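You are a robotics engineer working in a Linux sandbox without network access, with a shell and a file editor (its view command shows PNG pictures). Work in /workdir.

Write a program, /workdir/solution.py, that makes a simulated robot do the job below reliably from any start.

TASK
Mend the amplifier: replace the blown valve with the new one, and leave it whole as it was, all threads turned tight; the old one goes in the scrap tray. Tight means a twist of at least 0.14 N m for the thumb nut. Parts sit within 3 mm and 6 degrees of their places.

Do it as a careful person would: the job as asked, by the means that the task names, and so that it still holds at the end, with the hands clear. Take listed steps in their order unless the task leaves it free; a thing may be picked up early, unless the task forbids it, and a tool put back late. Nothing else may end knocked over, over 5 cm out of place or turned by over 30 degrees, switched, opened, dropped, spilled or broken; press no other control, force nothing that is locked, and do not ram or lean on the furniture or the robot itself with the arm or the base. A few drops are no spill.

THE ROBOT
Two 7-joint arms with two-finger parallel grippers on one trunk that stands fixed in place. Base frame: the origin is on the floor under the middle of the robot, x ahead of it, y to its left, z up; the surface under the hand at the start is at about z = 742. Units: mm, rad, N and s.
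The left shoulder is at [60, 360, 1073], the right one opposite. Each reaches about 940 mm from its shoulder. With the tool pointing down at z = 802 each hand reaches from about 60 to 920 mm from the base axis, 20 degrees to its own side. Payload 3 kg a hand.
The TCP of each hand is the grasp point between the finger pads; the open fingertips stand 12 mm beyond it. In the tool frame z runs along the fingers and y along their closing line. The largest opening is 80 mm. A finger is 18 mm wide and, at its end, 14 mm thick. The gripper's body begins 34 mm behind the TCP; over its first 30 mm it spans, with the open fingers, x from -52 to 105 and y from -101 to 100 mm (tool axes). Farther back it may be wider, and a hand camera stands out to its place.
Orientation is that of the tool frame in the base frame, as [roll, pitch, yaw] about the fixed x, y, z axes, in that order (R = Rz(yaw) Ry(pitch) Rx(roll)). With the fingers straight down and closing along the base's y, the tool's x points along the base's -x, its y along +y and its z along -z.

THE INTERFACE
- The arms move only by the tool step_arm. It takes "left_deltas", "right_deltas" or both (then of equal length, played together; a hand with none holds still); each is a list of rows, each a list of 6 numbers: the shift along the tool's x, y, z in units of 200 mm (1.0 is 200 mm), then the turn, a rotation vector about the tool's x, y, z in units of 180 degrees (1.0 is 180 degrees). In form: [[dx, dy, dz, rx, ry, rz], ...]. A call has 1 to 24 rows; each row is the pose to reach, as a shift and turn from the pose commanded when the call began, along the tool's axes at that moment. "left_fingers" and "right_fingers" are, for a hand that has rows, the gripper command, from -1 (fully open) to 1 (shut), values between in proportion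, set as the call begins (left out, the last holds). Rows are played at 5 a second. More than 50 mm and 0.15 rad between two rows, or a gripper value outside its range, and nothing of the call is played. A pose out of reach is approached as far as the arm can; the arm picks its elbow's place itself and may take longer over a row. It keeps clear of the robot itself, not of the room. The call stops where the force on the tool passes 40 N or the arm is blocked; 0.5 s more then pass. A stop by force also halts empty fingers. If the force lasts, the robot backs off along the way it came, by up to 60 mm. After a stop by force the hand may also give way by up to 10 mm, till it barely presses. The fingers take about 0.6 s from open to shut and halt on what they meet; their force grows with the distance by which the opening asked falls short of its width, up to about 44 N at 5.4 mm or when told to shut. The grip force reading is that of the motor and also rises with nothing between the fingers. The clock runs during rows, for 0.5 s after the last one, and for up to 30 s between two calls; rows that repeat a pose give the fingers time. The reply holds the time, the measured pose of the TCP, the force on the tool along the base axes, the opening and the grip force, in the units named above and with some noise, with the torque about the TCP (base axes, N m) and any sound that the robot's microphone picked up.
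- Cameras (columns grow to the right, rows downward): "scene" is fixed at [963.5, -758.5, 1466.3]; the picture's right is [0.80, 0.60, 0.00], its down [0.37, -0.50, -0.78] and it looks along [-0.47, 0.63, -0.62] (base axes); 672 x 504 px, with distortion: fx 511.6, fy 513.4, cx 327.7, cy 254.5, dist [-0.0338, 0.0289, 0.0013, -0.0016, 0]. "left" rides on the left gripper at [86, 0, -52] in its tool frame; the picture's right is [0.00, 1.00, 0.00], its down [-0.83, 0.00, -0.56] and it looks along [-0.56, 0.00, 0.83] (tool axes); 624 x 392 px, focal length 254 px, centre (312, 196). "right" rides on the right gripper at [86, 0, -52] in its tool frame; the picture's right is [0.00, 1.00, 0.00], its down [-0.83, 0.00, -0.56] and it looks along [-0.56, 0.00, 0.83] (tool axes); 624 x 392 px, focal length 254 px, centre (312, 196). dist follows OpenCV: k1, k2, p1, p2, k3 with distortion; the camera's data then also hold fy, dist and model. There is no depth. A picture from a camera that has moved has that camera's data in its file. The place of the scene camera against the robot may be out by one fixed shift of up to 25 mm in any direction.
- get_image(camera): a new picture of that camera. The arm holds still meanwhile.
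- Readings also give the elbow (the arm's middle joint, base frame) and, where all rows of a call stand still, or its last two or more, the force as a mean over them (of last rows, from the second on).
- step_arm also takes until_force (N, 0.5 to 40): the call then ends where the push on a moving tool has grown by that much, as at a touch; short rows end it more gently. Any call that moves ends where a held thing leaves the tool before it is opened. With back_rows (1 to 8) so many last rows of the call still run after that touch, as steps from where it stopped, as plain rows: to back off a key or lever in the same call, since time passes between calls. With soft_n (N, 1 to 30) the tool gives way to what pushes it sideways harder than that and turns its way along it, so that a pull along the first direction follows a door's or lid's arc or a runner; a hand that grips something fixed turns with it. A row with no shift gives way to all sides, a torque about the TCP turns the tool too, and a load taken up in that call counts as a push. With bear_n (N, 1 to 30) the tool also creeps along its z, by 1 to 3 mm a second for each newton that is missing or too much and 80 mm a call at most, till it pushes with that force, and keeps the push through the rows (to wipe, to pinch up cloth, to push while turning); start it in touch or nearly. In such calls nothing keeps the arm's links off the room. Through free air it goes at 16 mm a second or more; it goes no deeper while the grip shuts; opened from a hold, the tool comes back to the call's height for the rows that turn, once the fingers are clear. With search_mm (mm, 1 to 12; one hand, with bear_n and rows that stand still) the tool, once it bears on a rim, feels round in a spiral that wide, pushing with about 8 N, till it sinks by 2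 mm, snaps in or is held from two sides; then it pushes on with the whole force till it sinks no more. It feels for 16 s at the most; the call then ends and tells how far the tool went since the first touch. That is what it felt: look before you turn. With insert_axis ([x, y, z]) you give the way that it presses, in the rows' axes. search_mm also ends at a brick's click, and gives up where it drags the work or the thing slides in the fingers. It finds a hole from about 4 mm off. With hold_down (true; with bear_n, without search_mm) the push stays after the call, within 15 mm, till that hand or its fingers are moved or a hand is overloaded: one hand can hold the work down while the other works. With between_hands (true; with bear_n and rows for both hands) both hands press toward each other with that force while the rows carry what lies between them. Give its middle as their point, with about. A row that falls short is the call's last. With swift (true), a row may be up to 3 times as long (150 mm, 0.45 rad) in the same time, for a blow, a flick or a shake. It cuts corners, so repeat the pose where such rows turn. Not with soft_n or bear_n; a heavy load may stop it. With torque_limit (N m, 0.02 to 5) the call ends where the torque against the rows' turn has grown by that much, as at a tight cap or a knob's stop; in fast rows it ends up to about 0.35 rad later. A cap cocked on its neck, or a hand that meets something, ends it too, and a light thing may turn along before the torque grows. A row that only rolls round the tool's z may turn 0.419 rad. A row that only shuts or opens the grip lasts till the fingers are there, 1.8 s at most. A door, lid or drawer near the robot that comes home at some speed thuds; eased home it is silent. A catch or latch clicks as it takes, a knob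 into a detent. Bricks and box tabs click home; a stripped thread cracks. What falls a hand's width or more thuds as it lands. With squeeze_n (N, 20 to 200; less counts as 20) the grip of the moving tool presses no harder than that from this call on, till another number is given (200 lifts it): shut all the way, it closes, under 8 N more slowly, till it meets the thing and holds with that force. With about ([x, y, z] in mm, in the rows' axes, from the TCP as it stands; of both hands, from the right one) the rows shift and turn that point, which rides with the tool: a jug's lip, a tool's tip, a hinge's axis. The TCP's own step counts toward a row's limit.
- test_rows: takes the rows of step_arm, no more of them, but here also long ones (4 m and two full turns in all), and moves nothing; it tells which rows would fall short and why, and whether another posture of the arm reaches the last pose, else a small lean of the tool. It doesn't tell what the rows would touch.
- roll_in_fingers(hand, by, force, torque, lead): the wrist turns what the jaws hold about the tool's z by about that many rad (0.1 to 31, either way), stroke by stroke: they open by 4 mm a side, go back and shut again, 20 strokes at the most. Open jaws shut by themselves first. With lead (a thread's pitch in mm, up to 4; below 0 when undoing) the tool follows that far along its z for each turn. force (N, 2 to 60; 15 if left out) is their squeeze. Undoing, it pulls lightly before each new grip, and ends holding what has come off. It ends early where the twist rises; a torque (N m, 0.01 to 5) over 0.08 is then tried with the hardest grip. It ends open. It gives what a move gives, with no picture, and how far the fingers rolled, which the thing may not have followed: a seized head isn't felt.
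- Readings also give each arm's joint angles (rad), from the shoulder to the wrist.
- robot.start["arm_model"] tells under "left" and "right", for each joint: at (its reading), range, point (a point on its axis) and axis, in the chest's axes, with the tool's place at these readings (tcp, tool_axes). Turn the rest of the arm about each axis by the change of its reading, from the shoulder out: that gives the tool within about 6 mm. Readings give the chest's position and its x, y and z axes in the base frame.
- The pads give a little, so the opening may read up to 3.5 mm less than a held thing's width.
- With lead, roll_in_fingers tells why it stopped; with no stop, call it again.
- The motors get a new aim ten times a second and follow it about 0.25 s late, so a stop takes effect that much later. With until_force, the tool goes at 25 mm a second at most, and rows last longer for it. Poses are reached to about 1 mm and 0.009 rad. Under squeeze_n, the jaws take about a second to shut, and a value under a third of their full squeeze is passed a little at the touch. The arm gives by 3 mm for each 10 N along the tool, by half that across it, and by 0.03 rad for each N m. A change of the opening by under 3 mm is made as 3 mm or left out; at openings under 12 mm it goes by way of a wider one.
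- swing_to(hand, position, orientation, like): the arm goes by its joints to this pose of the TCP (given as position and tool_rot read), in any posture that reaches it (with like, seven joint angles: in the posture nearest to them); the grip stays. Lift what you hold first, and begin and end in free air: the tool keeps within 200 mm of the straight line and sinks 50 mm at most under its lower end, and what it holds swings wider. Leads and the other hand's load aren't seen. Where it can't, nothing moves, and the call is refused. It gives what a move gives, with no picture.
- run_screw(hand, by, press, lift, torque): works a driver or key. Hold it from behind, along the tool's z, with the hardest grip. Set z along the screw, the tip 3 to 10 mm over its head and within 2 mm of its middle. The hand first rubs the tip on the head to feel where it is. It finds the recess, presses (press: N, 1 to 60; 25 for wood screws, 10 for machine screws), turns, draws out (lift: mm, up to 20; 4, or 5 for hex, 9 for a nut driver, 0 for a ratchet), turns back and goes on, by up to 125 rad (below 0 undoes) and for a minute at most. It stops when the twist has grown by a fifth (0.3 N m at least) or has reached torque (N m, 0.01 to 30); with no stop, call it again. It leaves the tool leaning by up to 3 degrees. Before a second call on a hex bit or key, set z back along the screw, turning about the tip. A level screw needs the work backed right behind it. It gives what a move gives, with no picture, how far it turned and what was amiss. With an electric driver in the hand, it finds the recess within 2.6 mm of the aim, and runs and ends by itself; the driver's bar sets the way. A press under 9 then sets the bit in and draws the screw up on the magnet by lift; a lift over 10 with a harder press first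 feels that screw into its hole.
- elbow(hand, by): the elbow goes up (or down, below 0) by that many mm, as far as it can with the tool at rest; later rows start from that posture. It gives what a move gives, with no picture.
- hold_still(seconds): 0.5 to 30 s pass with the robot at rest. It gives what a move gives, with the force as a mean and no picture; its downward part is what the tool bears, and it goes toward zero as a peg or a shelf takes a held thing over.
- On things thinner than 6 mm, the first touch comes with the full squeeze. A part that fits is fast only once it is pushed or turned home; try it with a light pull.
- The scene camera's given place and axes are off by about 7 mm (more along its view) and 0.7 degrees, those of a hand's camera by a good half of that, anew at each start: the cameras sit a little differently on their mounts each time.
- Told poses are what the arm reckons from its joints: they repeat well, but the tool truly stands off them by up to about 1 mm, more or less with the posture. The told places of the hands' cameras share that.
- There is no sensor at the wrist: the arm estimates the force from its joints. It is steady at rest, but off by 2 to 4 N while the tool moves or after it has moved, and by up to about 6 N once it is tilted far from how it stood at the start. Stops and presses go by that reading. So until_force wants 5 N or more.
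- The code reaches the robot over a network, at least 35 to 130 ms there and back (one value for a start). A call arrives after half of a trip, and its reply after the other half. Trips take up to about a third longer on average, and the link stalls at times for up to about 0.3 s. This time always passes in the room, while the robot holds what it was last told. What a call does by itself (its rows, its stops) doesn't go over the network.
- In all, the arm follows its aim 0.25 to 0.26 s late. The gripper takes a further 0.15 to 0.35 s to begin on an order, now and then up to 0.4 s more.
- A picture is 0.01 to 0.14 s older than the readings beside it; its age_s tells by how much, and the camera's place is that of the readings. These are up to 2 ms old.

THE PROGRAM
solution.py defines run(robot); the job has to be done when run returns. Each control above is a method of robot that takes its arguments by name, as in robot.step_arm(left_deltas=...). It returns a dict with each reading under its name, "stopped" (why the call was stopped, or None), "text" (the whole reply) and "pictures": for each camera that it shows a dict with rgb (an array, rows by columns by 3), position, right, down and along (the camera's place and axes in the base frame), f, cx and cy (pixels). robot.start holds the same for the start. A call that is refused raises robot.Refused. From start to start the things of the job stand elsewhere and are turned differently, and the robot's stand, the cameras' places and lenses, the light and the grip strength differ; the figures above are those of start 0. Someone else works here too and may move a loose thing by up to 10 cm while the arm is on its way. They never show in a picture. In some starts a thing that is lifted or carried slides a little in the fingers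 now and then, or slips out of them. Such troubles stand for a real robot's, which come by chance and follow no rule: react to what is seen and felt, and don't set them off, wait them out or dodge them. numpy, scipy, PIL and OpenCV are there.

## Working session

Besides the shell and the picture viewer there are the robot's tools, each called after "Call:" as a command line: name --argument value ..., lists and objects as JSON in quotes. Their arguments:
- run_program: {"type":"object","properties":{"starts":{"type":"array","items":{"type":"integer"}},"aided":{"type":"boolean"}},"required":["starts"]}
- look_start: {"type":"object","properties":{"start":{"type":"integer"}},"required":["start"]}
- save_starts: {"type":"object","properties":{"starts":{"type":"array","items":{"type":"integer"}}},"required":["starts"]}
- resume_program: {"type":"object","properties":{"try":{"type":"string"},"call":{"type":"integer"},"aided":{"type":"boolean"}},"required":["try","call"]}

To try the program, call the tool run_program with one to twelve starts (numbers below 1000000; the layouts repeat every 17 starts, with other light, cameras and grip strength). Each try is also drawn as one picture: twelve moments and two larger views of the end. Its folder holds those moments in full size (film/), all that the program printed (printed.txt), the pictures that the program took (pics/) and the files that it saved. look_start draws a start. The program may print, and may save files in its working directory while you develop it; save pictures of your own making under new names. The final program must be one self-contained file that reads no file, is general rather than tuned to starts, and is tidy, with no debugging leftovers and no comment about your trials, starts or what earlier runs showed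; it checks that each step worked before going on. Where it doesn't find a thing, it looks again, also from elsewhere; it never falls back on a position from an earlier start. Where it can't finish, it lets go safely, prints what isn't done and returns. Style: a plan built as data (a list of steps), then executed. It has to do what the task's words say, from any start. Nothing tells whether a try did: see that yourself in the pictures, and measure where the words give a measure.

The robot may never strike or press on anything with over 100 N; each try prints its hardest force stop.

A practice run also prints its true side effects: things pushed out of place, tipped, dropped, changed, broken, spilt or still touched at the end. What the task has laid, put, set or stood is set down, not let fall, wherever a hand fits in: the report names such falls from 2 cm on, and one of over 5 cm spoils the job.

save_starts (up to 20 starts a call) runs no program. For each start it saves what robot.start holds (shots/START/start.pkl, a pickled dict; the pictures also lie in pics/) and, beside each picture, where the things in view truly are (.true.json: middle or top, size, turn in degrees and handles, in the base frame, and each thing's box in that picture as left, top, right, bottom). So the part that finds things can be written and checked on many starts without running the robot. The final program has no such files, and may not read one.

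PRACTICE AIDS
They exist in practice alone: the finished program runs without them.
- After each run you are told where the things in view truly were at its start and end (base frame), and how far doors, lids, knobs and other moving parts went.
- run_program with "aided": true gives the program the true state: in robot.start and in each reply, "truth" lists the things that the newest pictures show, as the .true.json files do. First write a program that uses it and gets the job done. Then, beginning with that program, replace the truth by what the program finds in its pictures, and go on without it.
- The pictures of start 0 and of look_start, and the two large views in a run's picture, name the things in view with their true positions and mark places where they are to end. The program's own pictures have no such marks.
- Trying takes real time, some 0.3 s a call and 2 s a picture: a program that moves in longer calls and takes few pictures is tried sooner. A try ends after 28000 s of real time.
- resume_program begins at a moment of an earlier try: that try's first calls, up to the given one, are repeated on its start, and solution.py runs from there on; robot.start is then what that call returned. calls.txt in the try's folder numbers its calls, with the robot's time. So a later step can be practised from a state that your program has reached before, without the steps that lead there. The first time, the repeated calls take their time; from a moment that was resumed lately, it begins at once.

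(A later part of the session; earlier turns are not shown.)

```bash
cd /workdir; cat src/e_work.py src/dbg.py src/dbg_watch.py
```

```text
# ---------------------------------------------------------------------------------------------------- loose parts

class Part:
    """A loose thing. place is where its middle was last seen, left or lost; fitted, its blocks on the amplifier."""

    def __init__(self, kind, state=LOST, fitted=()):
        self.kind, self.state, self.fitted = kind, state, fitted
        self.place = None

    def block(self):
        half = half_sizes(self.kind, self.place.tilt)
        return Block(self.place(Z * half[2]), self.place.yaw, half[:2])


class Nut(Part):
    """The thumb nut of one post; turns is how far it is from tight."""

    def __init__(self, post):
        super().__init__(NUT, FITTED, [(post + Z * NUT_TOP, NUT.half[:2])])
        self.post, self.turns = post, 0.0


Hold = namedtuple("Hold", "cost arm point axes grip")


class Workplace:
    """What is known of the bench, and the ways to find, take, hand over and put down any loose part on it."""

    def __init__(self, robot):
        self.left, self.right = Arm(robot, "left"), Arm(robot, "right")
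        self.arm = None  # the arm that works at the amplifier
        self.bench = self.amp = None
        self.parts = []
        self.bad_holds, self.bad_spots = [], []

    def partner(self, arm):
        return self.right if arm is self.left else self.left

    def holder(self):
        return next((arm for arm in (self.left, self.right) if arm.held), None)

    def use(self, arm):
        """Make room for arm, and have it point down."""
        self.partner(arm).withdraw()
        if not arm.points_down():
            arm.move(*self.meeting_pose(arm, end_grip(NEW_VALVE)))
            arm.move(level(MEETING + Y * arm.side * 100, 1080), down(0.0))
        return arm

    # -- room

    def blocks(self):
        """All that is known to stand on the bench, the amplifier's chassis first."""
        fitted = [block for part in self.parts if part.state == FITTED for block in part.fitted]
        return self.amp.blocks(AMP_BLOCKS + fitted) + [part.block() for part in self.parts if part.state == RESTING]

    def floor(self, points, margin=0.0):
        """The height of the bench, or of what is known to stand on it, at these points."""
        tops = [np.where(block.depth(points) > -margin, block.point[2], 0) for block in self.blocks()]
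        return np.max(tops + [self.bench.height(points)], 0)

    def is_clear(self, points, margin):
        return np.all((points[..., 2] > self.floor(points, margin)) & self.bench.before_leaflets(points))

    def doubts(self, points, views):
        """How many of the points the views do not show to be in free air."""
        return np.sum(~self.bench.empty(points, views) & (self.floor(points) == self.bench.height(points)))

    # -- finding a part

    def arm_for(self, point):
        return min((self.left, self.right), key=lambda arm: norm(point - arm.shoulder) - 80 * (arm is self.arm))

    def view_of(self, point, aside, heights, arm=None):
        """A picture of point from the first of these heights at which the hand has room."""
        arm = self.use(arm or self.arm_for(point))
        axes = down(arm.azimuth(point) + aside)
        for z in (z for z in heights if z > point[2] + 60):
            stand = level(point + axes[:, 0] * (0.6 * (z + 52 - point[2]) - 86), z)
            stand = arm.drawn_in(np.maximum(stand, [280, -800, 0]), axes)
            if self.is_clear(stand + np.r_[HAND, fingertips(40)] @ axes.T - 20 * Z, 20):
                break
        arm.travel(stand, axes)
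        return arm.look()

    def sightings(self, view, kind):
        """Places in a view where such a part may be, with their scores."""
        view, cell = copy.deepcopy(view), 3.0
        for block in self.blocks()[kind is not CAGE:]:
            view.blank(kind.material, block.corners(4))
        height = half_sizes(kind, kind.stances[0][0])[2]
        points = grid(level(view.point + view.axes[:, 2] * 250, MAT + height), 480, cell)
        seen = view.shows(kind.material, points) * self.bench.before_leaflets(points) * (points[..., 0] > 270)
        found = []
        for peak in peaks(seen.astype(np.float32), min(kind.room * 0.6, 40) / cell, 8):
            ray = np.array([view.slide(points[peak], z) for z in np.arange(NUT_TOP + height, TABLE, -2)])
            point = ray[np.argmax(ray[:, 2] <= self.floor(ray) + height)]
            found.append(fit_part([view], kind, point, self.floor(point)))
        return [(place, score) for place, score in found if score > 0.45]

    def guesses(self, part, arm):
        """Where a lost part may be, round its last place and then further off. Spots that were bare count more."""
        last = level((part.place or self.bench.mat).point, TABLE)
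        rest = sorted(([x, y, TABLE] for x in (430, 680) for y in range(-600, 601, 300)), key=lambda p: norm(p - last))
        for group in [[(last, aside) for aside in (0.0, -1.2, 1.2)]] + [[(np.array(point), 0.0)] for point in rest]:
            views = [self.view_of(point, aside, [1080], arm) for point, aside in group]
            found = [(place, score + 0.25 * self.bench.was_bare(place))
                     for view in views for place, score in self.sightings(view, part.kind)]
            yield from (place for place, _ in sorted(found, key=lambda fit: -fit[1])[:4])

    def examine(self, part, guess, raised, arm=None, kind=None):
        """Look at a place from three sides. If the part is there, note how it rests and give the views."""
        kind, floor = kind or part.kind, self.floor(guess.point)
        top = level(guess.point, floor + 2 * half_sizes(kind, guess.tilt)[2])
        views = [self.view_of(top, aside, [880, 930, CLEAR, 1060], arm) for aside in (-1.2, 0.0, 1.2)]
        place, score = fit_loose(views, kind, top, floor, raised)
        if score < 0.7:
            return None
        if kind is CAGE and place.tilt == UPRIGHT:  # of its two like ends, keep to the one that was known
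            place = Place(place.point, part.place.yaw + wrap(2 * (place.yaw - part.place.yaw)) / 2)
        elif kind not in (NUT, CAGE) and place.tilt == LYING:
            place = self.bench.lay(place)
        part.place = place
        return views

    def find(self, part, arm=None):
        """Find a part, where it was left or else anywhere on the bench. Gives close views of it."""
        left_there, part.state, tried = part.state == RESTING, LOST, []
        views = self.examine(part, part.place, [0], arm) if left_there else None
        guesses = self.guesses(part, arm)
        while not views:
            guess = next((guess for guess in guesses if all(guess.apart(point) > 15 for point in tried)), None)
            if guess is None:
                raise Trouble(f"I cannot find the {part.kind.name}")
            tried.append(guess.point)
            views = self.examine(part, guess, [0] if self.bench.was_bare(guess) else [0, 4, 8, 14, 22], arm)
        return views

    # -- taking a part

    def rate(self, part, hold, views, suits):
        """The arms that can take a hold without meeting anything known, each with what speaks against it."""
        point, axes, width, cost = hold
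        tips, place = fingertips(width + 16) @ axes.T, part.place
        support = place.point[2] - half_sizes(part.kind, place.tilt)[2]
        lift = max(0.0, (np.maximum(self.floor(point + tips, 2), support) + 1.5 - (point + tips)[:, 2]).max())
        point = point + Z * lift
        outline = point + np.r_[tips, HAND @ axes.T]
        if lift > 7.5 or not self.is_clear(np.r_[outline, outline - 25 * axes[:, 2]], 2):
            return
        grip = Grip((place.point - point) @ axes, place.axis() @ axes, width)
        cost += 0.3 * lift + self.doubts(point + tips - 5 * axes[:, 2], views)
        cost += 0.5 * self.doubts(outline[len(tips):], views + self.bench.views)
        cost += sum(8 * math.exp(-norm(point - bad.point) / 20 - norm(axes - bad.axes).max()) for bad in self.bad_holds)
        for arm in (self.left, self.right):
            yaw = bearing(axes[:, 1]) - math.pi / 2
            if arm.reaches(point, axes) and arm.roll_room(point, yaw) > 0.1:
                strain = norm(point - arm.shoulder) / 400 + 0.3 * abs(wrap(yaw - arm.azimuth(point)))
                yield Hold(cost + strain + 8 * (not suits(arm, grip)), arm, point, axes, grip)

    def pick(self, part, holds, views, suits):
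        """Take the part up by the hold that suits best and leaves the hand the most room."""
        rated = sorted((rated for hold in holds for rated in self.rate(part, hold, views, suits)), key=lambda h: h.cost)
        hold = next((hold for hold in rated[:40] if self.use(hold.arm).can_take(hold.point, hold.axes)), None)
        if hold is None:
            raise Trouble(f"the hand has no room beside the {part.kind.name}")
        self.bad_holds.append(hold)
        self.grasp(hold.arm, part, hold.point, hold.axes, hold.grip)
        self.bad_holds.pop()
        hold.arm.rise(hold.point[2] + 30, 6.0)

    def grasp(self, arm, part, point, axes, grip):
        """Come down on a part by feel, and shut the fingers on it."""
        arm.open(grip.width + 16)
        near = point - 25 * axes[:, 2]
        arm.travel(arm.drawn_in(level(near, max(near[2] + 20, TALLEST + 20)), axes, 1.0), axes)
        if not arm.feel(near - arm.point):
            arm.settle(near)
            arm.feel(25 * axes[:, 2])
        if norm(arm.measured()[0] - point) > 5:
            raise Trouble(f"the fingers met something on their way to the {part.kind.name}")
        arm.take(part, grip)

    def fetch(self, part, take_up, suits):
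        """Get the part into a grip that suits. Where it lies badly for that, move it to a bare spot first."""
        for _ in range(8):
            if not self.holder():
                take_up()
            if suits(self.holder(), self.holder().grip):
                return
            self.put_aside()
        raise Trouble(f"I cannot get a good grip on the {part.kind.name}")

    # -- putting a part down

    def has_room(self, arm, spot):
        """Whether the hand and the part have room where the part rests on spot."""
        kind, grip = arm.held.kind, arm.grip
        point, axes = rest_pose(kind, grip, spot)
        place = grip.place(point, axes)
        x, y, z = half_sizes(kind, place.tilt)
        outline = np.r_[point + np.r_[fingertips(grip.width + 16) - 5 * Z, HAND] @ axes.T,
                        place(list(itertools.product((-x - 8, x + 8), (-y - 8, 0, y + 8), [z / 2])))]
        return (arm.roll_room(point, spot.yaw) > 0.25 and arm.reaches(point, axes) and self.is_clear(outline, 10)
                and self.doubts(outline, self.bench.views) == 0)

    def parking(self, arm, near):
        """A bare spot for what arm holds, near this place and away from the other parts; its yaw is the hand's."""
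        kind, points = arm.held.kind, self.bench.points[::3, ::3]
        even, bare = (room[::3, ::3] - kind.room for room in self.bench.room())
        bare = np.min([bare] + [-block.depth(points) - kind.room for block in self.amp.blocks(AMP_BLOCKS)], 0)
        cost = near.apart(points) + 8 * np.maximum(15 - even, 0) + 4 * np.maximum(40 - bare, 0)
        usable = (even >= 0) & (bare >= 12) & (points[..., 0] > 300) & (points[..., 0] < LEAFLETS - 30)
        for user in (arm, self.arm if kind in (NUT, CAGE) else arm):
            usable &= norm((points - user.shoulder) * FLAT) < 770
        for spot in self.bad_spots:
            usable &= spot.apart(points) > 2 * kind.room
        for other in self.parts:
            if other.state == RESTING:
                gap, kinds = other.place.apart(points) - kind.room - other.kind.room, (kind, other.kind)
                wanted = 230 if CAGE in kinds and NUT not in kinds else 50  # the cage stands in the hand's way
                usable &= gap > 20
                cost += 3 * np.maximum(wanted - gap, 0) + 10 * np.maximum(wanted / 2 - gap, 0)
        asides = [0, -30, 30, -60, 60, -90, 90] if kind in (NUT, CAGE) else [-90, 90]  # a valve is left with both ends free
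        for point in points[usable][np.argsort(cost[usable])]:
            for aside in np.radians(asides):
                spot = Place(level(point, self.bench.height(point)), arm.azimuth(point) + aside)
                if self.has_room(arm, spot):
                    return spot
        raise Trouble(f"I see no bare spot for the {kind.name}")

    def set_down(self, arm, spot, high=CLEAR):
        point, axes = rest_pose(arm.held.kind, arm.grip, spot)
        arm.travel(point + Z * 32, axes, high)
        if arm.lower(point[2]) > 9:
            self.bad_spots.append(spot)
            raise Trouble(f"the {arm.held.kind.name} met something before it was down")
        arm.release(RESTING)
        arm.rise(point[2] + 60)

    def put_aside(self, high=CLEAR):
        """Put what is held on a bare spot nearby: the cage standing, a valve lying."""
        arm = self.holder()
        if arm.held.kind is not NUT and arm.grip.crosswise() == (arm.held.kind is CAGE):
            arm = self.hand_over(not arm.grip.crosswise())
        self.set_down(self.use(arm), self.parking(arm, Place(arm.point)), high)

    # -- handing a part over

    def meeting_pose(self, arm, grip, roll=0.0, back=0.0):
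        """The pose that has the part at the meeting place, its free end towards the other arm; or back mm short."""
        if grip.crosswise():
            axes = down(-arm.side * math.pi / 2)
        else:
            axes = np.array([-X, -Z * arm.side, -Y * arm.side]).T @ turn(Z * roll)
        return MEETING - axes @ (grip.middle + Z * back), axes

    def come_to_meeting(self, arm, grip, roll=0.0, back=0.0):
        point, axes = self.meeting_pose(arm, grip, roll, back)
        aside = level(MEETING + Y * arm.side * 220, max(point[2], 1060))
        straight = self.meeting_pose(arm, end_grip(NEW_VALVE))[1]
        if arm.points_down() and not (grip.crosswise() and norm((arm.point - point) * FLAT) < 10):
            arm.travel(aside, axes if grip.crosswise() else down(0.0))
            arm.move(aside, axes if grip.crosswise() else straight)
        elif grip.crosswise() and not arm.points_down():
            for turned in (straight, down(0.0), axes):
                arm.move(aside, turned)
        if grip.crosswise():
            arm.move(level(point, aside[2]))
        arm.settle(point, axes, 40.0)

    def hand_over(self, crosswise=False, giver_roll=0.0, taker_roll=0.0):
        """The other hand takes the free end of the valve or of the cage. Gives that arm."""
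        giver = self.holder()
        part, taker = giver.held, self.partner(giver)
        grip = end_grip(part.kind, -giver.grip.end(), crosswise)
        self.come_to_meeting(giver, giver.grip, giver_roll)
        taker.open(min(grip.width + 24, 62))
        self.come_to_meeting(taker, grip, taker_roll, 70.0)
        giver.rest()
        if taker.feel(70 * taker.axes[:, 2]):
            raise Trouble(f"the fingers met the {part.kind.name} on their way round it")
        taker.take(part, grip)
        giver.release(HELD, 18)
        giver.shift(-70 * giver.axes[:, 2], 20.0)
        return taker

    def bring_to(self, arm, crosswise):
        """Hand the valve over till arm has it this way."""
        while not (arm.held and arm.grip.crosswise() == crosswise):
            self.hand_over(crosswise and not arm.held)


# ---------------------------------------------------------------- development logging only
import pickle, traceback, base64, zlib, functools
np.set_printoptions(precision=1, suppress=True, linewidth=220)
LOG = open('log.txt', 'w', buffering=1)
_print = print
def print(*a, **k):
    _print(*a, **k, file=LOG)
    if str(a[0]).startswith(('Stopped', 'The amp', 'Trouble')): _print(str(a[0])[:120])
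class Spy:
    def __init__(s, robot):
        s.r, s.start, s.Refused, s.calls, s.pics, s.truth, s.clock = robot, robot.start, robot.Refused, 0, 0, {}, 0
        s.seen = set(); s.note(robot.start)
    def once(s, key):
        new = key is not None and key not in s.seen; s.seen.add(key); return new
    def note(s, o):
        for name in {t['name'] for t in o.get('truth', [])}:
            s.truth[name] = [t for t in o['truth'] if t['name'] == name and 'centre' in t]
        s.fresh = {t['name'] for t in o.get('truth', [])}
    def __getattr__(s, name):
        f = getattr(s.r, name)
        def call(**k):
            o = f(**k); s.calls += 1
            if name == 'test_rows':
                if 'every row' not in o['text']: print(f'      [{s.calls}] TEST', o['text'][:160].replace('\n', ' | '))
                return o
            s.clock = o.get('clock', s.clock)
            if name == 'swing_to': print(f'      [{s.calls}] SWING', k['hand'], o[k['hand'] + '_joint angles'], o[k['hand'] + '_position'])
            if name == 'get_image':
                s.pics += 1; s.note(o)
                pickle.dump(dict(o, pictures={c: dict(p, rgb=None) for c, p in o['pictures'].items()}), open(f'm{s.pics:03d}.pkl', 'wb'))
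            for l in o['text'].split('\n'):
                if 'heard' in l: print(f'      [{s.calls}] {l}')
            if o.get('stopped') and 'as much as was asked' not in o['stopped'] and 'torque_limit' not in k: print(f'      [{s.calls}] STOP', o['stopped'][:200])
            extra = [l for l in o['text'].split('\n') if any(w in l for w in ('short', 'slid', 'slip', 'left the', 'reach'))]
            if extra and not o.get('stopped'): print(f'      [{s.calls}] NOTE', ' | '.join(extra)[:300])
            return o
        return call
def TT(name, near=None):
    ts = SPY.truth.get(name, [])
    if near is not None and ts: ts = [min(ts, key=lambda t: norm(np.array(t['centre']) - near))]
    return [(t['centre'], t['yaw'], t['tilt']) for t in ts] if name in SPY.fresh else '-'
def fmt(v):
    if isinstance(v, Place): return f'<{v.point} {math.degrees(v.yaw):.1f}' + (f' t{math.degrees(v.tilt):.0f}>' if v.tilt else '>')
    if isinstance(v, (tuple, list)): return '(' + ', '.join(fmt(x) for x in v) + ')'
    if isinstance(v, (float, np.floating)): return f'{v:.2f}'
    if isinstance(v, Stripe): return f'<stripe sc {v.score:.2f} ang {math.degrees(v.angle):.0f} aside {v.aside:.1f} along {v.along:.1f}>'
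    if isinstance(v, Arm): return v.name
    return str(v)
def watch(owner, name, say):
    f = owner[name] if isinstance(owner, dict) else getattr(owner, name)
    @functools.wraps(f)
    def g(*a, **k):
        r = f(*a, **k); t = say(r, *a, **k)
        if t: print(f'    [{SPY.calls} p{SPY.pics}] {name}: {t}')
        return r
    if isinstance(owner, dict): owner[name] = g
    else: setattr(owner, name, g)
def st(a): return f'{a.name[0]} {a.measured()[0]} d{a.measured()[0] - a.point} F{a.reading("force")} w{a.reading("grip_width")}/{a.reading("finger_force")}'
G = globals()
exec(open('/workdir/src/dbg_watch.py').read()) if False else None
#WATCH
def truth_now():
    for c in ('scene', 'left', 'right'): SPY.get_image(camera=c)
    print('      truth', {n: [(t['centre'], t['yaw'], t['tilt']) for t in SPY.truth.get(n, [])] for n in ('thumb nut', 'valve cage', 'new valve', 'blown valve', 'scrap tray')})
_run = run
def run(robot):
    global SPY
    SPY = Spy(robot); pickle.dump({k: v for k, v in robot.start.items() if k != 'pictures'}, open('start.pkl', 'wb'))
    for i, step in enumerate(PLAN):
        def wrapped(job, *a, step=step, i=i):
            global JOB; JOB = job
            print(f'{i} {step.name} (call {SPY.calls}, pic {SPY.pics}, t {SPY.clock}) q2 {job.left.reading("joint angles")[2]} {job.right.reading("joint angles")[2]}')
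            try: return step.action(job, *a)
            except Exception as e:
                print('   !!', type(e).__name__, e, '|', ' < '.join(f'{f.name}:{f.lineno}' for f in traceback.extract_tb(e.__traceback__)[::-1][:7] if f.name != 'g'))
                for arm in (job.left, job.right): print('     ', st(arm), arm.reading('joint angles'))
                truth_now()
                raise
        PLAN[i] = step._replace(action=wrapped)
    _run(SPY)
    print('END', SPY.calls, SPY.pics, SPY.clock)
NAME = {'thumb nut': 'thumb nut', 'cage': 'valve cage', 'new valve': 'new valve', 'blown valve': 'blown valve', 'scrap tray': 'scrap tray'}
watch(G, 'fit_amp', lambda r, si, *a: f'{fmt(r[0])} rms {r[2]:.2f} n {[len(p) for _, p in si]} truth {TT("valve cage")}')
watch(Job, 'survey', lambda r, j: f'arm {j.arm.name} amp {fmt(j.amp)} tray {fmt(j.tray.place)} valve {fmt(j.new.place)} pads {j.left.pads.score:.2f} {j.right.pads.score:.2f} gap {j.bench.gap} back {j.bench.back:.0f}')
PLAN[0] = PLAN[0]._replace(action=Job.survey)
watch(Landmarks, 'follow', lambda r, *a: f'{fmt(r)} cage {TT("valve cage")} nuts {TT("thumb nut")} new {TT("new valve")}')
watch(Workplace, 'parking', lambda r, *a: fmt(r))
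watch(Workplace, 'sightings', lambda r, j, v, k: f'{k.name} {fmt(sorted(r, key=lambda f: -f[1])[:3])}' if r and SPY.pics > 5 else '')
watch(G, 'fit_loose', lambda r, v, k, p, f, *a: f'{k.name} {fmt(r)} floor {f} truth {TT(NAME[k.name], p)}' if len(v) > 1 else '')
watch(Workplace, 'examine', lambda r, j, p, g, *a: f'{p.kind.name} guess {fmt(g)} -> {fmt(p.place) if r else None}')
def share(views, tray): return [round(float(view.shows("steel", grid(tray.point, (45, 25), 3.0, tray.yaw)).mean()), 2) for view in views]
watch(Job, 'find_tray', lambda r, j, *a: f'share {share(r, j.tray.place)} old {TT("blown valve")}')
_grasp = Workplace.grasp
def grasp(j, arm, part, point, axes, grip):
    c = [h.cost for h in j.bad_holds[-1:] if h.point is point]
    print(f'    [{SPY.calls}] grasp {arm.name} {part.kind.name} at {point} yaw {math.degrees(bearing(axes[:, 1])) - 90:.0f} z-axis {np.round(axes[:, 2] * 100)} middle {grip.middle} lean {math.degrees(grip.lean()):.0f} w {grip.width} cost {fmt(c)}')
    return _grasp(j, arm, part, point, axes, grip)
Workplace.grasp = grasp
watch(Arm, 'can_take', lambda r, a, p, x: '' if r else f'no {a.name} {p}')
watch(Arm, 'lower', lambda r, a, *x: f'{r:.1f} {st(a)}')
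watch(Arm, 'feel', lambda r, a, w, *x: f'touched {st(a)}' if r and (len(x) == 0 or x[0] != [6.0]) else '')
watch(Arm, 'take', lambda r, a, *x: st(a))
watch(Arm, 'shut', lambda r, a, w, f: '' if r else st(a))
watch(Thread, 'is_free', lambda r, t: f'{r} {t.top} {st(t.arm)}' if r else '')
watch(Thread, 'sweep', lambda r, t, *a, **k: f'{r} at {math.degrees(t.half - wrap(t.arm.yaw() - t.yaw)):.0f} top {t.top} T {np.array(t.arm.reading("wrist_torque")) * 100} ff {t.arm.reading("finger_force")} | {str(t.arm.reply["stopped"])[:150] if SPY.once("tq" if r else None) else ""}' if k else '')
watch(G, 'fit_nut', lambda r, v, p: f'{fmt(r)}' if r[1] > 0.5 else '')
watch(G, 'fit_held_cage', lambda r, v, p: f'above {r[0]:.2f} turn {math.degrees(r[1]):.2f} truth {TT("valve cage")}')
watch(Stripe, '__init__', lambda r, s, v, t, a: f'{fmt(s)} off_key {math.degrees(wrap(bearing(s.direction) - JOB.amp.yaw + math.pi / 2)):.1f} truth {TT("new valve")}')
watch(Job, 'stripe_in', lambda r, *a: f'roll {math.degrees(r.roll):.1f}' if r else '')
```

```bash
cd /workdir; cat src/b_see.py | head -330
```

```text
# ---------------------------------------------------------------------------------------------------- pictures

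class Camera:
    """A pinhole camera. fix is the shift and the turn, in its own axes, from its told place to its true one."""

    def __init__(self, data, fix):
        u, _, vt = np.linalg.svd(np.array([data["right"], data["down"], data["along"]], float).T)
        self.data = data
        self.axes = u @ vt @ turn(fix[3:])
        self.point = np.asarray(data["position"], float) + u @ vt @ fix[:3]
        self.focal, self.centre = data["f"], np.array([data["cx"], data["cy"]]) - 0.5

    def pixel(self, points):
        seen = (np.asarray(points, float) - self.point) @ self.axes
        return seen[..., :2] / np.maximum(seen[..., 2:], 1e-3) * self.focal + self.centre

    def ray(self, pixel):
        return self.axes @ np.append((pixel - self.centre) / self.focal, 1.0)

    def slide(self, point, z):
        """The point at height z that shows in the same place of the picture."""
        return self.point + (point - self.point) * (z - self.point[2]) / (point[..., 2:] - self.point[2])

    def sample(self, image, points):
        pixel = np.clip(self.pixel(points), -9, 9999).astype(np.float32)
        return cv2.remap(image, pixel[..., 0], pixel[..., 1], cv2.INTER_LINEAR)


class View(Camera):
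    """A picture, with maps (0 to 1) of the materials that it shows. gain takes out the camera's colour cast."""

    def __init__(self, data, fix, gain=1.0):
        super().__init__(data, fix)
        self.rgb = (data["rgb"] * gain).astype(np.float32)
        self.light = self.rgb.mean(2)
        r, g, b = cv2.split(np.log(cv2.GaussianBlur(self.rgb, (0, 0), 0.8) + 4))
        warm, yellow = r - g, g - b
        self.open = np.ones_like(self.light)
        self.open[int(self.centre[1] + 0.21 * self.focal):] = 0  # the rows that the hand's own fingers stand in
        self.green = self.open * ramp(warm, -0.15, -0.3) * ramp(yellow, 0.1, 0.2)
        self.red = filled(self.open * ramp(warm - yellow, 0.3, 0.5))
        self.plywood = self.open * ramp(yellow - warm, 0.02, 0.1) * ramp(warm, 0.04, 0.12) * ramp(yellow, 0.22, 0.32)
        self.table = self.open * ramp(np.hypot(warm - 0.35, (yellow - 0.32) * 0.8), 0.2, 0.14)
        self.table *= ramp(yellow - warm, 0.17, 0.11)
        self.brass = ramp(yellow - warm, 0.33, 0.55) * ramp(warm, 0.0, 0.15)
        self.grey = ramp(np.hypot(warm - 0.03, yellow - 0.07), 0.4, 0.14)
        self.steel = self.open * self.grey
        self.dark = self.steel * ramp(self.light / np.median(self.light), 1.5, 0.95)

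    def shows(self, material, points):
        points = np.asarray(points, float)
        return self.sample(getattr(self, material), points.reshape(len(points), -1, 3)).reshape(points.shape[:-1])

    def blank(self, material, corners):
        """Wipe the body with these corners out of a material's map."""
        if np.all((corners - self.point) @ self.axes[:, 2] > 10):
            cv2.fillConvexPoly(getattr(self, material), cv2.convexHull(self.pixel(corners).astype(np.int32)), 0)

    def balance(self):
        """The gain that gives the green mat its usual colour."""
        mat = self.rgb[self.green > 0.9]
        if len(mat) < 3000:
            return 1.0
        r, g, b = np.median(mat, 0) + 4
        return np.clip([math.exp(-0.48) * g / r, 1.0, math.exp(-0.37) * g / b], 0.85, 1.18)


def filled(image):
    """The map with the hollows of its blobs filled in."""
    for outline in cv2.findContours((image > 0.5).astype(np.uint8), cv2.RETR_EXTERNAL, cv2.CHAIN_APPROX_SIMPLE)[0]:
        cv2.fillConvexPoly(image, cv2.convexHull(outline), 1.0)
    return image


def read(image, pixels):
    return map_coordinates(image, [pixels[..., 1], pixels[..., 0]], order=1, mode="nearest")


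def likeness(patch, pattern, mask=None):
    score = cv2.matchTemplate(patch, pattern, cv2.TM_CCOEFF_NORMED, mask=mask)
    return np.where(np.abs(score) <= 1.01, score, 0)


def summit(score):
    """Where a map is highest, in cells from its middle, and its value there."""
    i, j = np.unravel_index(score.argmax(), score.shape)
    if not (0 < i < score.shape[0] - 1 and 0 < j < score.shape[1] - 1):
        return np.zeros(3), 0.0
    di, dj = ((a - c) / (2 * (a - 2 * b + c) - 1e-9) for a, b, c in (score[i - 1:i + 2, j], score[i, j - 1:j + 2]))
    return np.array([i + di - score.shape[0] // 2, j + dj - score.shape[1] // 2, 0.0]), float(score[i, j])


def best(fits):
    """The pair (place, score) with the highest score."""
    return max(fits, key=lambda fit: fit[1])


def find_mark(view, place, mark, reach, cell=0.25, image=None):
    """Look round place for a mark (radius, drawing) on a level face. Gives its place and the correlation."""
    radius, drawing = mark
    x, y, _ = np.moveaxis(grid(0, radius, cell), -1, 0)
    blur = 0.7 * norm(place.point - view.point) / view.focal / cell
    pattern = cv2.GaussianBlur(drawing(x, y).astype(np.float32), (0, 0), blur)
    patch = view.sample(view.light if image is None else image,
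                        grid(place.point, round(radius / cell) * cell + reach, cell, place.yaw))
    shift, score = summit(likeness(patch, pattern, (np.hypot(x, y) <= radius).astype(np.float32)))
    return Place(place(shift * cell), place.yaw), score


DOTS = np.array([0 * X] + [13.0 * heading(math.pi / 8 + k * math.pi / 4) for k in range(8)])
ONE_DOT = 4.5, lambda x, y: np.hypot(x, y) > 2.25
ALL_DOTS = 19.0, lambda x, y: sum(np.hypot(x - a, y - b) < 2.25 for a, b, _ in DOTS) == 0
NEAR_DOTS = 13.0, lambda x, y: ALL_DOTS[1](x - 6, y)
NUT_HOLE = 8.0, lambda x, y: np.hypot(x, y) > 3.0
TRIANGLE = 11.0, lambda x, y: (y > -3.67) & (np.abs(x) < (7.33 - y) / 2)


def nut_shape(x, y, z):
    return (np.abs(z) < NUT_HEIGHT / 2) & (np.hypot(x, y) < np.where(z > -2.5, 11, 7.5))


def valve_shape(x, y, z, dome=0.8):
    along, out = z + VALVE_LENGTH / 2, np.hypot(x, y)
    glass = np.hypot(np.maximum(along - (VALVE_LENGTH - GLASS_RADIUS), 0), out) < GLASS_RADIUS
    return np.max([0.6 * ((along > 2) & (along <= BASE_FROM) & (out < 9)),
                   1.0 * ((along > BASE_FROM) & (along <= BASE_TO) & (out < BASE_RADIUS)),
                   0.3 * ((along > BASE_TO) & glass),
                   0.9 * ((along > 39) & (along < 70) & (out < 8)),
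                   dome * ((along > 73) & glass)], 0)


def cage_shape(x, y, z):
    under, inside = CAGE_HEIGHT / 2 - z, (np.abs(z) < CAGE_HEIGHT / 2) & (np.hypot(x, y) < CAGE_WIDTH / 2)
    strap = (np.abs(under - 19) < 4.5) & (np.abs(x) < 10) & (np.abs(y) < 73)
    return np.maximum(inside * np.where(under < 22, 1.0, 0.5), strap)


def tray_shape(x, y, z):
    return np.hypot(np.maximum(np.abs(x) - 50, 0), np.maximum(np.abs(y) - 32.5, 0)) < 10


# A kind of loose thing: the material map that shows it, its half sizes, the radius of the room that it needs, its
# density in that map, and the ways that it can rest, each a tilt with the range of turns that look different.
Kind = namedtuple("Kind", "name material half room shape stances")
NUT = Kind("thumb nut", "brass", (11, 11, 6.5), 17, nut_shape, [(UPRIGHT, 0), (LYING, 360)])
NEW_VALVE = Kind("new valve", "dark", (16, 16, 44.5), 45, valve_shape, [(LYING, 360)])
OLD_VALVE = NEW_VALVE._replace(name="blown valve", shape=lambda x, y, z: valve_shape(x, y, z, 0.0))
CAGE = Kind("cage", "steel", (23, 73, 48), 28, cage_shape, [(UPRIGHT, 180), (LYING, 360)])
TRAY = Kind("scrap tray", "red", (60, 42.5, 12), 70, tray_shape, [(UPRIGHT, 180)])


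def half_sizes(kind, tilt):
    return np.array(kind.half[::-1] if abs(tilt - LYING) < 0.7 else kind.half)


def find_solid(views, kind, place, reach, cell):
    """Shift place, by up to reach, to where the part's outline fits the views best. Also gives the correlation."""
    half, scores = half_sizes(kind, place.tilt), []
    for view in views:
        slant = place.local(view.point)
        slant = slant / slant[2]
        size = np.round((half[:2] + np.abs(slant[:2]) * half[2] + 6) / cell) * cell
        layers = grid(0, size, cell) + slant * half[2] * np.linspace(-0.98, 0.98, 13)[:, None, None, None]
        pattern = kind.shape(*np.moveaxis(layers @ turn(Y * place.tilt), -1, 0)).max(0).astype(np.float32)
        patch = view.shows(kind.material, grid(place.point, size + round(reach / cell) * cell, cell, place.yaw))
        scores.append(likeness(patch, cv2.GaussianBlur(pattern, (0, 0), 1.0)))
    shift, score = summit(np.sort(scores, 0)[len(views) // 3:].mean(0))  # something may hide it in one view of three
    return Place(place(shift * cell), place.yaw, place.tilt), score


def fit_part(views, kind, point, floor, raised=(0.0,)):
    """The part's middle and stance near point, resting on floor or so much over it. Also gives the correlation."""
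    cell, fits = min(kind.half[0] / 8, 2.0), []
    for (tilt, spread), up in itertools.product(kind.stances, raised):
        middle = level(point, floor + up + half_sizes(kind, tilt)[2])
        rough, _ = best(find_solid(views, kind, Place(middle, yaw, tilt), 15 * cell, cell)
                        for yaw in np.radians(range(0, spread + 1, 12)))
        place, score = best(find_solid(views, kind, Place(rough.point, rough.yaw + more, tilt), 3 * cell, cell / 2)
                            for more in np.radians(range(-10, 11, 2) if spread else [0]))
        fits.append((place, score - 0.002 * up))
    return best(fits)


def peaks(image, radius, count):
    """The cells of the strongest blobs of about this radius."""
    image = cv2.GaussianBlur(image, (0, 0), radius / 1.5)
    for _ in range(count):
        cell = np.unravel_index(image.argmax(), image.shape)
        if image[cell] < 0.15:
            return
        yield cell
        cv2.circle(image, (int(cell[1]), int(cell[0])), int(2 * radius), 0, -1)


def pad_edges():
    """Points on the outline of the two open finger pads in the tool frame, with each edge's direction and outer side."""
    near, far, root, tip, back = 7.1, -12.7, -3.4, 11.1, 51.0
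    edges = (([near, 44, tip], [near, back - 1.5, tip], Z), ([near, back, tip - 3], [near, back, root + 3], Y),
             ([near - 3, back, root], [far + 3, back, root], Y), ([far, back - 1.5, root], [far, 44, root], -X))
    rows = []
    for side in (1, -1):
        for edge in edges:
            a, b, outward = np.array(edge) * [1, side, 1]
            rows += [(a + (b - a) * t, unit(b - a), outward) for t in np.linspace(0, 1, 6)]
    return np.moveaxis(np.array(rows), 1, 0)


class PadFit:
    """What a picture of the open fingers tells about the place of the hand's camera."""

    def __init__(self, mount):
        self.mount = mount
        self.points, along, outward = pad_edges()
        view = View(mount, np.zeros(6))
        middle = view.pixel(self.points)
        tangent = view.pixel(self.points + along) - middle
        across = tangent[:, ::-1] * [1, -1] / norm(tangent)[:, None]
        self.across = across * np.sign(((view.pixel(self.points + outward) - middle) * across).sum(1))[:, None]
        shift, image = np.zeros(3), np.log(view.light + 8)
        for span, step, gap in ((16, 1.0, 2.5), (1, 0.25, 1.5)):
            line = np.arange(-span, span + step / 2, step)
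            shifts = shift + np.stack(np.meshgrid(line, line, line), -1).reshape(-1, 3)
            pixels, side = view.pixel(self.points[::2] - (shifts @ view.axes.T)[:, None]), self.across[::2] * gap
            score = np.clip(read(image, pixels + side) - read(image, pixels - side), -0.3, 0.6).mean(1)
            shift = shifts[score.argmax()]
        self.score, self.fix = score.max(), np.r_[shift, 0, 0, 0]
        pixels, steps = view.pixel(self.points - view.axes @ shift), np.arange(-3.5, 3.6, 0.25)
        profile = read(view.light, pixels[:, None] + steps[:, None] * self.across[:, None])
        rise = np.maximum(np.diff(profile), 0) ** 2
        self.pixels = pixels + self.across * (rise @ (steps[1:] - 0.125) / (rise.sum(1) + 1e-9))[:, None]
        self.clear = profile[:, -1] > profile[:, 0] * 1.3
        self.fix = least_squares(self.misfit, self.fix, loss="soft_l1", x_scale="jac").x

    def misfit(self, fix):
        off = ((Camera(self.mount, fix).pixel(self.points) - self.pixels) * self.across).sum(1)
        return np.r_[off * self.clear / 1.2, fix / [4, 4, 4, 0.006, 0.006, 0.006]]


def find_amp(view):
    """The amplifier's rough place, from its brass posts, grey deck, dark transformers and key mark; or None."""
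    cell, margin, centre, half = 3.0, 70, np.array([760.0, view.point[1], 0.0]), np.array([240.0, 450.0])

    def layer(image, z):
        return view.sample(image, grid(level(centre, z), half + margin * cell, cell))

    posts = np.mean([layer(view.brass, z) for z in (820, 835, 850, 865)], 0)
    posts -= cv2.blur(posts, (13, 13))
    clues = [(posts, 2.0, [(POST, 0), (-POST, 0)]),
             (layer(view.grey, DECK), 1.0, [(x, -56) for x in (-50, -10, 30, 72)] + [(72, -20), (-30, -30)]),
             (layer(view.dark, 845), 0.5, [(-150, 25), (-150, -35)]),
             (layer(view.grey, DECK), -0.5, [(105, -50), (105, 0), (105, 40)])]
    found = []
    for yaw in np.radians(np.arange(-180, 1, 3)):
        total = 0
        for image, weight, spots in clues:
            for spot in spots:
                i, j = margin + np.round(turn(Z * yaw)[:2, :2] @ spot / cell).astype(int)
                total = total + weight / len(spots) * image[i:i - 2 * margin, j:j - 2 * margin]
        cells = np.unravel_index(total.argmax(), total.shape)
        found.append((total.max(), Place(centre + np.r_[np.array(cells) * cell - half, 0], yaw)))
    for score, amp in sorted(found, key=lambda item: -item[0])[:5]:
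        mark, match = find_mark(view, Place(amp(KEY_MARK), amp.yaw), TRIANGLE, 20, 0.5)
        if score > 1.2 and match > 0.65:
            turned = [Place(Place(mark.point, amp.yaw + more)(-KEY_MARK), amp.yaw + more)
                      for more in np.radians(np.arange(-12, 12.1, 0.5))]
            shafts = np.array([[side * POST, 0, z] for side in (1, -1) for z in range(805, 880, 5)])
            brass = cv2.GaussianBlur(view.brass, (0, 0), 2)
            return max(turned, key=lambda place: read(brass, view.pixel(place(shafts))).mean())
    return None


def find_dots(view, place, reach):
    """The dots on the cage's top near place, allowing for a camera that is nearer or farther than told."""
    return best(find_mark(view, Place(view.slide(place.point, place.point[2] + up), place.yaw), ALL_DOTS, reach, 0.5)
                for up in (0, -4, 4))


def amp_sightings(view, amp):
    """Pairs of a point of the closed amplifier and its pixel."""
    top, score = find_dots(view, Place(amp(Z * CAGE_TOP), amp.yaw), 16)
    if score < 0.7:
        return []
    marks = [(dot + Z * CAGE_TOP, ONE_DOT, 2, 0.75, view.light) for dot in DOTS]
    marks += [(X * side * POST + Z * NUT_TOP, NUT_HOLE, 8, 0.9, view.rgb[..., 0].copy()) for side in (1, -1)]
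    marks += [(KEY_MARK, TRIANGLE, 8, 0.8, view.light)]
    pairs = []
    for point, mark, reach, least, image in marks:
        place, score = find_mark(view, Place(top(point - Z * CAGE_TOP), amp.yaw), mark, reach, image=image)
        if score > least:
            pairs.append((point, view.pixel(place.point)))
    return pairs


def fit_amp(sightings, amp, pads):
    """Fit the amplifier's place and the camera's fix to [(picture, pairs)]. Also gives the misfit in pixels."""
    def misfit(x):
        place = Place([x[6], x[7], 0], x[8])
        off = [Camera(data, x[:6]).pixel(place([p for p, _ in pairs])) - [q for _, q in pairs]
               for data, pairs in sightings if pairs]
        return np.r_[np.concatenate(off).ravel() / 0.4, pads.misfit(x[:6])]

    fit = least_squares(misfit, np.r_[pads.fix, amp.point[:2], amp.yaw], loss="soft_l1", x_scale="jac")
    count = 2 * sum(len(pairs) for _, pairs in sightings)
    return Place([*fit.x[6:8], 0], fit.x[8]), fit.x[:6], 0.4 * math.sqrt(np.mean(fit.fun[:count] ** 2))


def fit_nut(view, point):
    """The top of a nut that lies flat near point. If it is upside down, its hole stands out further from its rim."""
    outline, score = find_solid([view], NUT, Place(point - Z * NUT_HEIGHT / 2), 15, 1.0)
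    top = Place(outline(Z * NUT_HEIGHT / 2))
    hole, match = find_mark(view, top, NUT_HOLE, 5, image=view.rgb[..., 0].copy())
    hub = view.slide(top.point + Z * 4, top.point[2]) - top.point
    turned_over = (hole.point - top.point) @ hub > 0.4 * hub @ hub
    return Place(hole.point, 0.0, UPSIDE_DOWN if turned_over else UPRIGHT), match if score > 0.5 else 0.0


def fit_cage(view, point):
    """The top of the cage standing near point, turned across its strap one way or the other."""
    top, score = best(find_mark(view, Place(point, yaw), ALL_DOTS, 30, 0.5) for yaw in np.radians(range(0, 45, 5)))
    arm = np.array([[x, y, STRAP - CAGE_TOP] for y in (-54, -46, -38, 38, 46, 54) for x in (-5, 0, 5)])
    beside = np.array([[x, y, STRAP - CAGE_TOP] for y in (-66, -54, 54, 66) for x in (-14, 14)])
    grey = cv2.GaussianBlur(view.grey, (0, 0), 1.5)
    turned = [Place(top.point, top.yaw + k * math.pi / 4 + more)
              for k in range(4) for more in np.radians(np.arange(-5, 5.1, 0.5))]
    return max(turned, key=lambda place: read(grey, view.pixel(place(arm))).mean()
               - read(grey, view.pixel(place(beside))).mean()), score


def align(views, fits):
    """Shift the views till their fits of one thing agree: the camera's error turns with the hand. Gives the point."""
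```

```bash
cd /workdir; cat src/b_see.py | tail -n +331; cat dev/lg.sh
```

```text
    good = [(view, place.point) for view, (place, score) in zip(views, fits) if score > 0.5]
    rows, seen = [[0, 0, 0.2, 0], [0, 0, 0, 0.2]], [0, 0]
    for view, point in good or [(views[0], fits[0][0].point)]:
        x, y, _ = unit((point - view.point) * FLAT)
        rows, seen = rows + [[1, 0, x, -y], [0, 1, y, x]], seen + list(point[:2])
    common = np.r_[np.linalg.lstsq(np.array(rows), np.array(seen), rcond=None)[0][:2], fits[0][0].point[2]]
    for view, point in good:
        view.point = view.point + common - point
    return common


def fit_loose(views, kind, point, floor, raised):
    """The middle and stance of a part near point, from three close views. Also gives the correlation."""
    place, _ = fit_part(views, kind, point, floor, raised)
    floor = place.point[2] - half_sizes(kind, place.tilt)[2]
    if kind in (NUT, CAGE):
        top = level(place.point, floor + 2 * kind.half[2])
        fits = [fit_nut(view, top) if kind is NUT else fit_cage(view, top) for view in views]
        good = [fit for fit in fits if fit[1] > 0.75]
        if len(good) > 1:
            tilt = UPSIDE_DOWN if sum(face.tilt == UPSIDE_DOWN for face, _ in good) > len(good) / 2 else UPRIGHT
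            return Place(align(views, fits) - Z * kind.half[2], best(good)[0].yaw, tilt), best(good)[1]
        kind = kind._replace(stances=[(LYING, 360)])
        place, _ = fit_part(views, kind, place.point, floor)
    point = align(views, [find_solid([view], kind, place, 10, 1.0) for view in views])
    return fit_part(views, kind, point, floor)


def fit_held_cage(view, top):
    """How far the cage's top stands above and is turned from top. The fingers centre it, but let it slide and turn."""
    dots, score = find_mark(view, Place(top(-6 * X), top.yaw), NEAR_DOTS, 18, 0.5)
    if score < 0.55:
        raise Trouble("I cannot make out the cage in the fingers")
    camera, seen = top.local(view.point), top.local(dots.point)
    above = camera[2] * (seen[0] + 6) / (seen[0] - camera[0])
    middle = view.slide(dots.point, top.point[2] + above) + 6 * top.axes[0]
    sides = np.array([[[x, side * (10 + out), STRAP - CAGE_TOP] for x in range(-68, -40) for side in (1, -1)]
                      for out in (-0.6, 0.6)])
    turns = np.radians(np.arange(-10, 10.1, 0.1))
    steps = [norm(np.diff(np.log(view.sample(view.rgb, Place(middle, top.yaw + more)(sides)) + 10), axis=0))
             for more in turns]
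    sharpness = np.sqrt(np.percentile(np.reshape(steps, (len(turns), -1, 2)), 35, axis=1)).sum(1)
    return above, turns[np.convolve(sharpness, np.hanning(9), "same").argmax()]


class Landmarks:
    """Patches of the amplifier's deck from one picture, by which later pictures tell how far it has moved."""

    SPOTS = np.array([KEY_MARK, [80, -62, DECK], [12, -70, DECK], [-28, -70, DECK], [-70, -70, DECK],
                      [-125, -55, DECK], [-180, -62, DECK]])
    HALF, CELL = 13, 0.5

    def __init__(self, view, amp):
        self.patches = [view.sample(view.light, grid(amp(spot), self.HALF, self.CELL, amp.yaw)) for spot in self.SPOTS]

    def follow(self, view, amp, reach=9):
        """The amplifier's place now, or None if it is not near amp."""
        pairs = []
        for spot, patch in zip(self.SPOTS, self.patches):
            area = view.sample(view.light, grid(amp(spot), self.HALF + reach, self.CELL, amp.yaw))
            shift, score = summit(likeness(area, patch))
            if score > 0.8:
                pairs.append((spot, amp(spot + shift * self.CELL)))
        if len(pairs) < 3:
            return None
        spots, seen = np.moveaxis(np.array(pairs), 1, 0)
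        fit = least_squares(lambda x: (Place([x[0], x[1], 0], x[2])(spots) - seen)[:, :2].ravel(),
                            np.r_[amp.point[:2], amp.yaw], loss="cauchy", f_scale=0.3, x_scale="jac")
        return Place([*fit.x[:2], 0], fit.x[2]) if np.median(np.abs(fit.fun)) < 0.5 else None


class Stripe:
    """The white stripe on the base of a valve whose spigot is near tip and whose top lies along axis."""

    def __init__(self, view, tip, axis):
        towards = view.point - tip - axis * ((view.point - tip) @ axis)
        front, across = unit(towards), np.cross(axis, unit(towards))
        image = np.log(cv2.GaussianBlur(view.light, (0, 0), 0.6) + 10)

        def skin(angle, along, aside, radius=BASE_RADIUS):
            out = np.cos(angle)[..., None] * front + np.sin(angle)[..., None] * across
            return read(image, view.pixel(tip + axis * along[..., None] + across * aside[..., None] + radius * out))

        edge = math.acos(BASE_RADIUS / norm(towards))
        asides = np.arange(-5, 5.01, 0.1)
        aside, along, angle = np.meshgrid(asides, np.arange(18.0, 30.1), [-edge, edge], indexing="ij")
        step = skin(angle, along, aside, BASE_RADIUS + 0.8) - skin(angle, along, aside, BASE_RADIUS - 0.8)
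        self.aside = asides[(np.median(step, 1).sum(1) - 0.08 * asides ** 2).argmax()]

        angles, alongs = np.radians(np.arange(-88, 89.0)), np.arange(4, 44.1, 0.5)
        angle, along = np.meshgrid(angles, alongs, indexing="ij")
        flat = skin(angle, along, np.array(self.aside))
        ridge = flat[16:-16] - np.maximum(flat[:-32], flat[32:])
        ridge = cv2.blur(ridge, (1, 7))
        line = np.sort(np.lib.stride_tricks.sliding_window_view(ridge, 27, axis=1), axis=2)[..., :20].mean(2)
        i, j = np.unravel_index(line.argmax(), line.shape)
        self.score = float(line[i, j])
        near = slice(max(i - 8, 0), i + 9)
        weight = np.maximum(line[near, j] - self.score / 2, 1e-9)
        self.angle = float(angles[16:-16][near] @ weight / weight.sum())
        self.direction = math.cos(self.angle) * front + math.sin(self.angle) * across
        weight = np.maximum(line[i] - self.score * 0.7, 1e-9)
        self.along = float(alongs[13:-13] @ weight / weight.sum()) - (BASE_FROM + BASE_TO) / 2
        self.offset = across * self.aside


class Bench:
    """The mat, the job board on it, the leaflets behind it, and the bare surfaces that the first pictures show."""

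    CELL, MIDDLE, HALF = 3.0, np.array([540.0, -150.0, 0.0]), np.array([360.0, 840.0])

    def __init__(self, views, chassis):
        self.views = views
        self.points = grid(self.MIDDLE, self.HALF, self.CELL)
        self.mat = self.sheet(self.seen("green", level(self.points, MAT)), 150, MAT)
        if self.mat is None or self.mat.half.min() < 100:
            raise Trouble("I cannot see the mat")
        plywood = self.seen("plywood", level(self.points, BOARD)) & (self.mat.depth(self.points) > 3)
        self.board = self.sheet(plywood, 1500, BOARD)
        self.back = self.mat.corners()[:, 0].max()
        ys, beside = np.arange(-900.0, 900.0, 5.0), chassis.corners()[:, 1]
        hidden = ys[~self.seen("table", [[self.back + 30, y, TABLE] for y in ys])]
        self.gap = (min(hidden[hidden < beside.min() - 5].max(initial=-900) + 15, beside.min()),
                    max(hidden[hidden > beside.max() + 5].min(initial=900) - 15, beside.max()))

    def seen(self, material, points):
        return np.max([view.shows(material, points) for view in self.views], 0) > 0.5

    def bare(self, points, views):
        """Whether any of the views shows the bench's own surface behind each point."""
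        shown = []
        for view in views:
            on_board = self.board is not None and self.board.depth(view.slide(points, BOARD)) > -8
            shown += [view.shows("green", points), view.shows("table", points), view.shows("plywood", points) * on_board]
        return np.max(shown, 0) > 0.5

    def was_bare(self, place):
        points = grid(place.point * FLAT, 9, 3.0)
        return self.bare(points + Z * self.height(points)[..., None], self.views).mean() > 0.8

    def sheet(self, mask, least, z):
        """The rectangle round the blobs of mask that have at least so many cells; or None."""
        mask = cv2.morphologyEx(mask.astype(np.uint8), cv2.MORPH_OPEN, np.ones((5, 5), np.uint8))
        _, labels, stats, _ = cv2.connectedComponentsWithStats(mask, connectivity=4)
        points = self.points[(mask > 0) & (stats[labels, cv2.CC_STAT_AREA] >= least)]
        if len(points) == 0:
            return None
        middle, size, angle = cv2.minAreaRect(points[:, :2].astype(np.float32))
        return Block([*middle, z], math.radians(angle), np.array(size) / 2)

    def height(self, points):
        on_board = self.board is not None and self.board.depth(points) > 0
        return np.where(on_board, BOARD, np.where(self.mat.depth(points) > 0, MAT, TABLE))

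    def room(self):
        """For each cell: how far it is to the edge of its own surface, and to anything that is not bare."""
        height, bare = self.height(self.points), 0
        edge = np.min([np.abs(sheet.depth(self.points)) for sheet in (self.mat, self.board) if sheet], 0)
        for view in self.views:
            shown = [(view.shows(material, level(self.points, z)) > 0.5) & (height == z)
                     for material, z in (("table", TABLE), ("green", MAT), ("plywood", BOARD))]
            bare = bare | cv2.erode(np.any(shown + [edge < 9], 0).astype(np.uint8), np.ones((5, 5), np.uint8))
        return edge - 4, (cv2.distanceTransform(np.pad(bare, 1), cv2.DIST_L2, 5)[1:-1, 1:-1] + 1) * self.CELL

    def empty(self, points, views):
        """Whether bare surface shows behind each point, or it is higher than the things that may stand there."""
        highest = np.where(self.mat.depth(points) > -10, BOARD + 2 * BASE_RADIUS + 3, TALLEST)
        return self.bare(points, views) | (points[..., 2] > highest)

    def before_leaflets(self, points):
        """Whether each point keeps clear of the leaflets, which lean back from just behind the mat."""
        x, y, z = np.moveaxis(points, -1, 0)
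        return (x < self.back + 0.45 * (z - TABLE)) | ((self.gap[0] < y) & (y < self.gap[1])) | (z > 1020)

    def lay(self, place):
        """The place of a lying valve, sloping as the surfaces under it make it."""
        along = np.arange(BASE_FROM, VALVE_LENGTH - GLASS_RADIUS)
        least = np.where(along <= BASE_TO, 0, GLASS_RADIUS - BASE_RADIUS) - self.height(place.point)
        along, slopes = along - VALVE_LENGTH / 2, np.linspace(-0.3, 0.3, 61)
        rests = (least + self.height(place(np.outer(along, X))) - slopes[:, None] * along).max(1)
        return Place(place(Z * rests.min()), place.yaw, LYING - math.atan(slopes[rests.argmin()]))
#!/bin/bash
# lg.sh RUN pattern : grep the logs of a run
for d in $(ls -d /workdir/runs/$1_start* | sort -V); do echo "== $(basename $d)"; grep -E "$2" $d/log.txt | sed -e 's/ cage \[.*//' | cut -c1-${3:-210}; done
```

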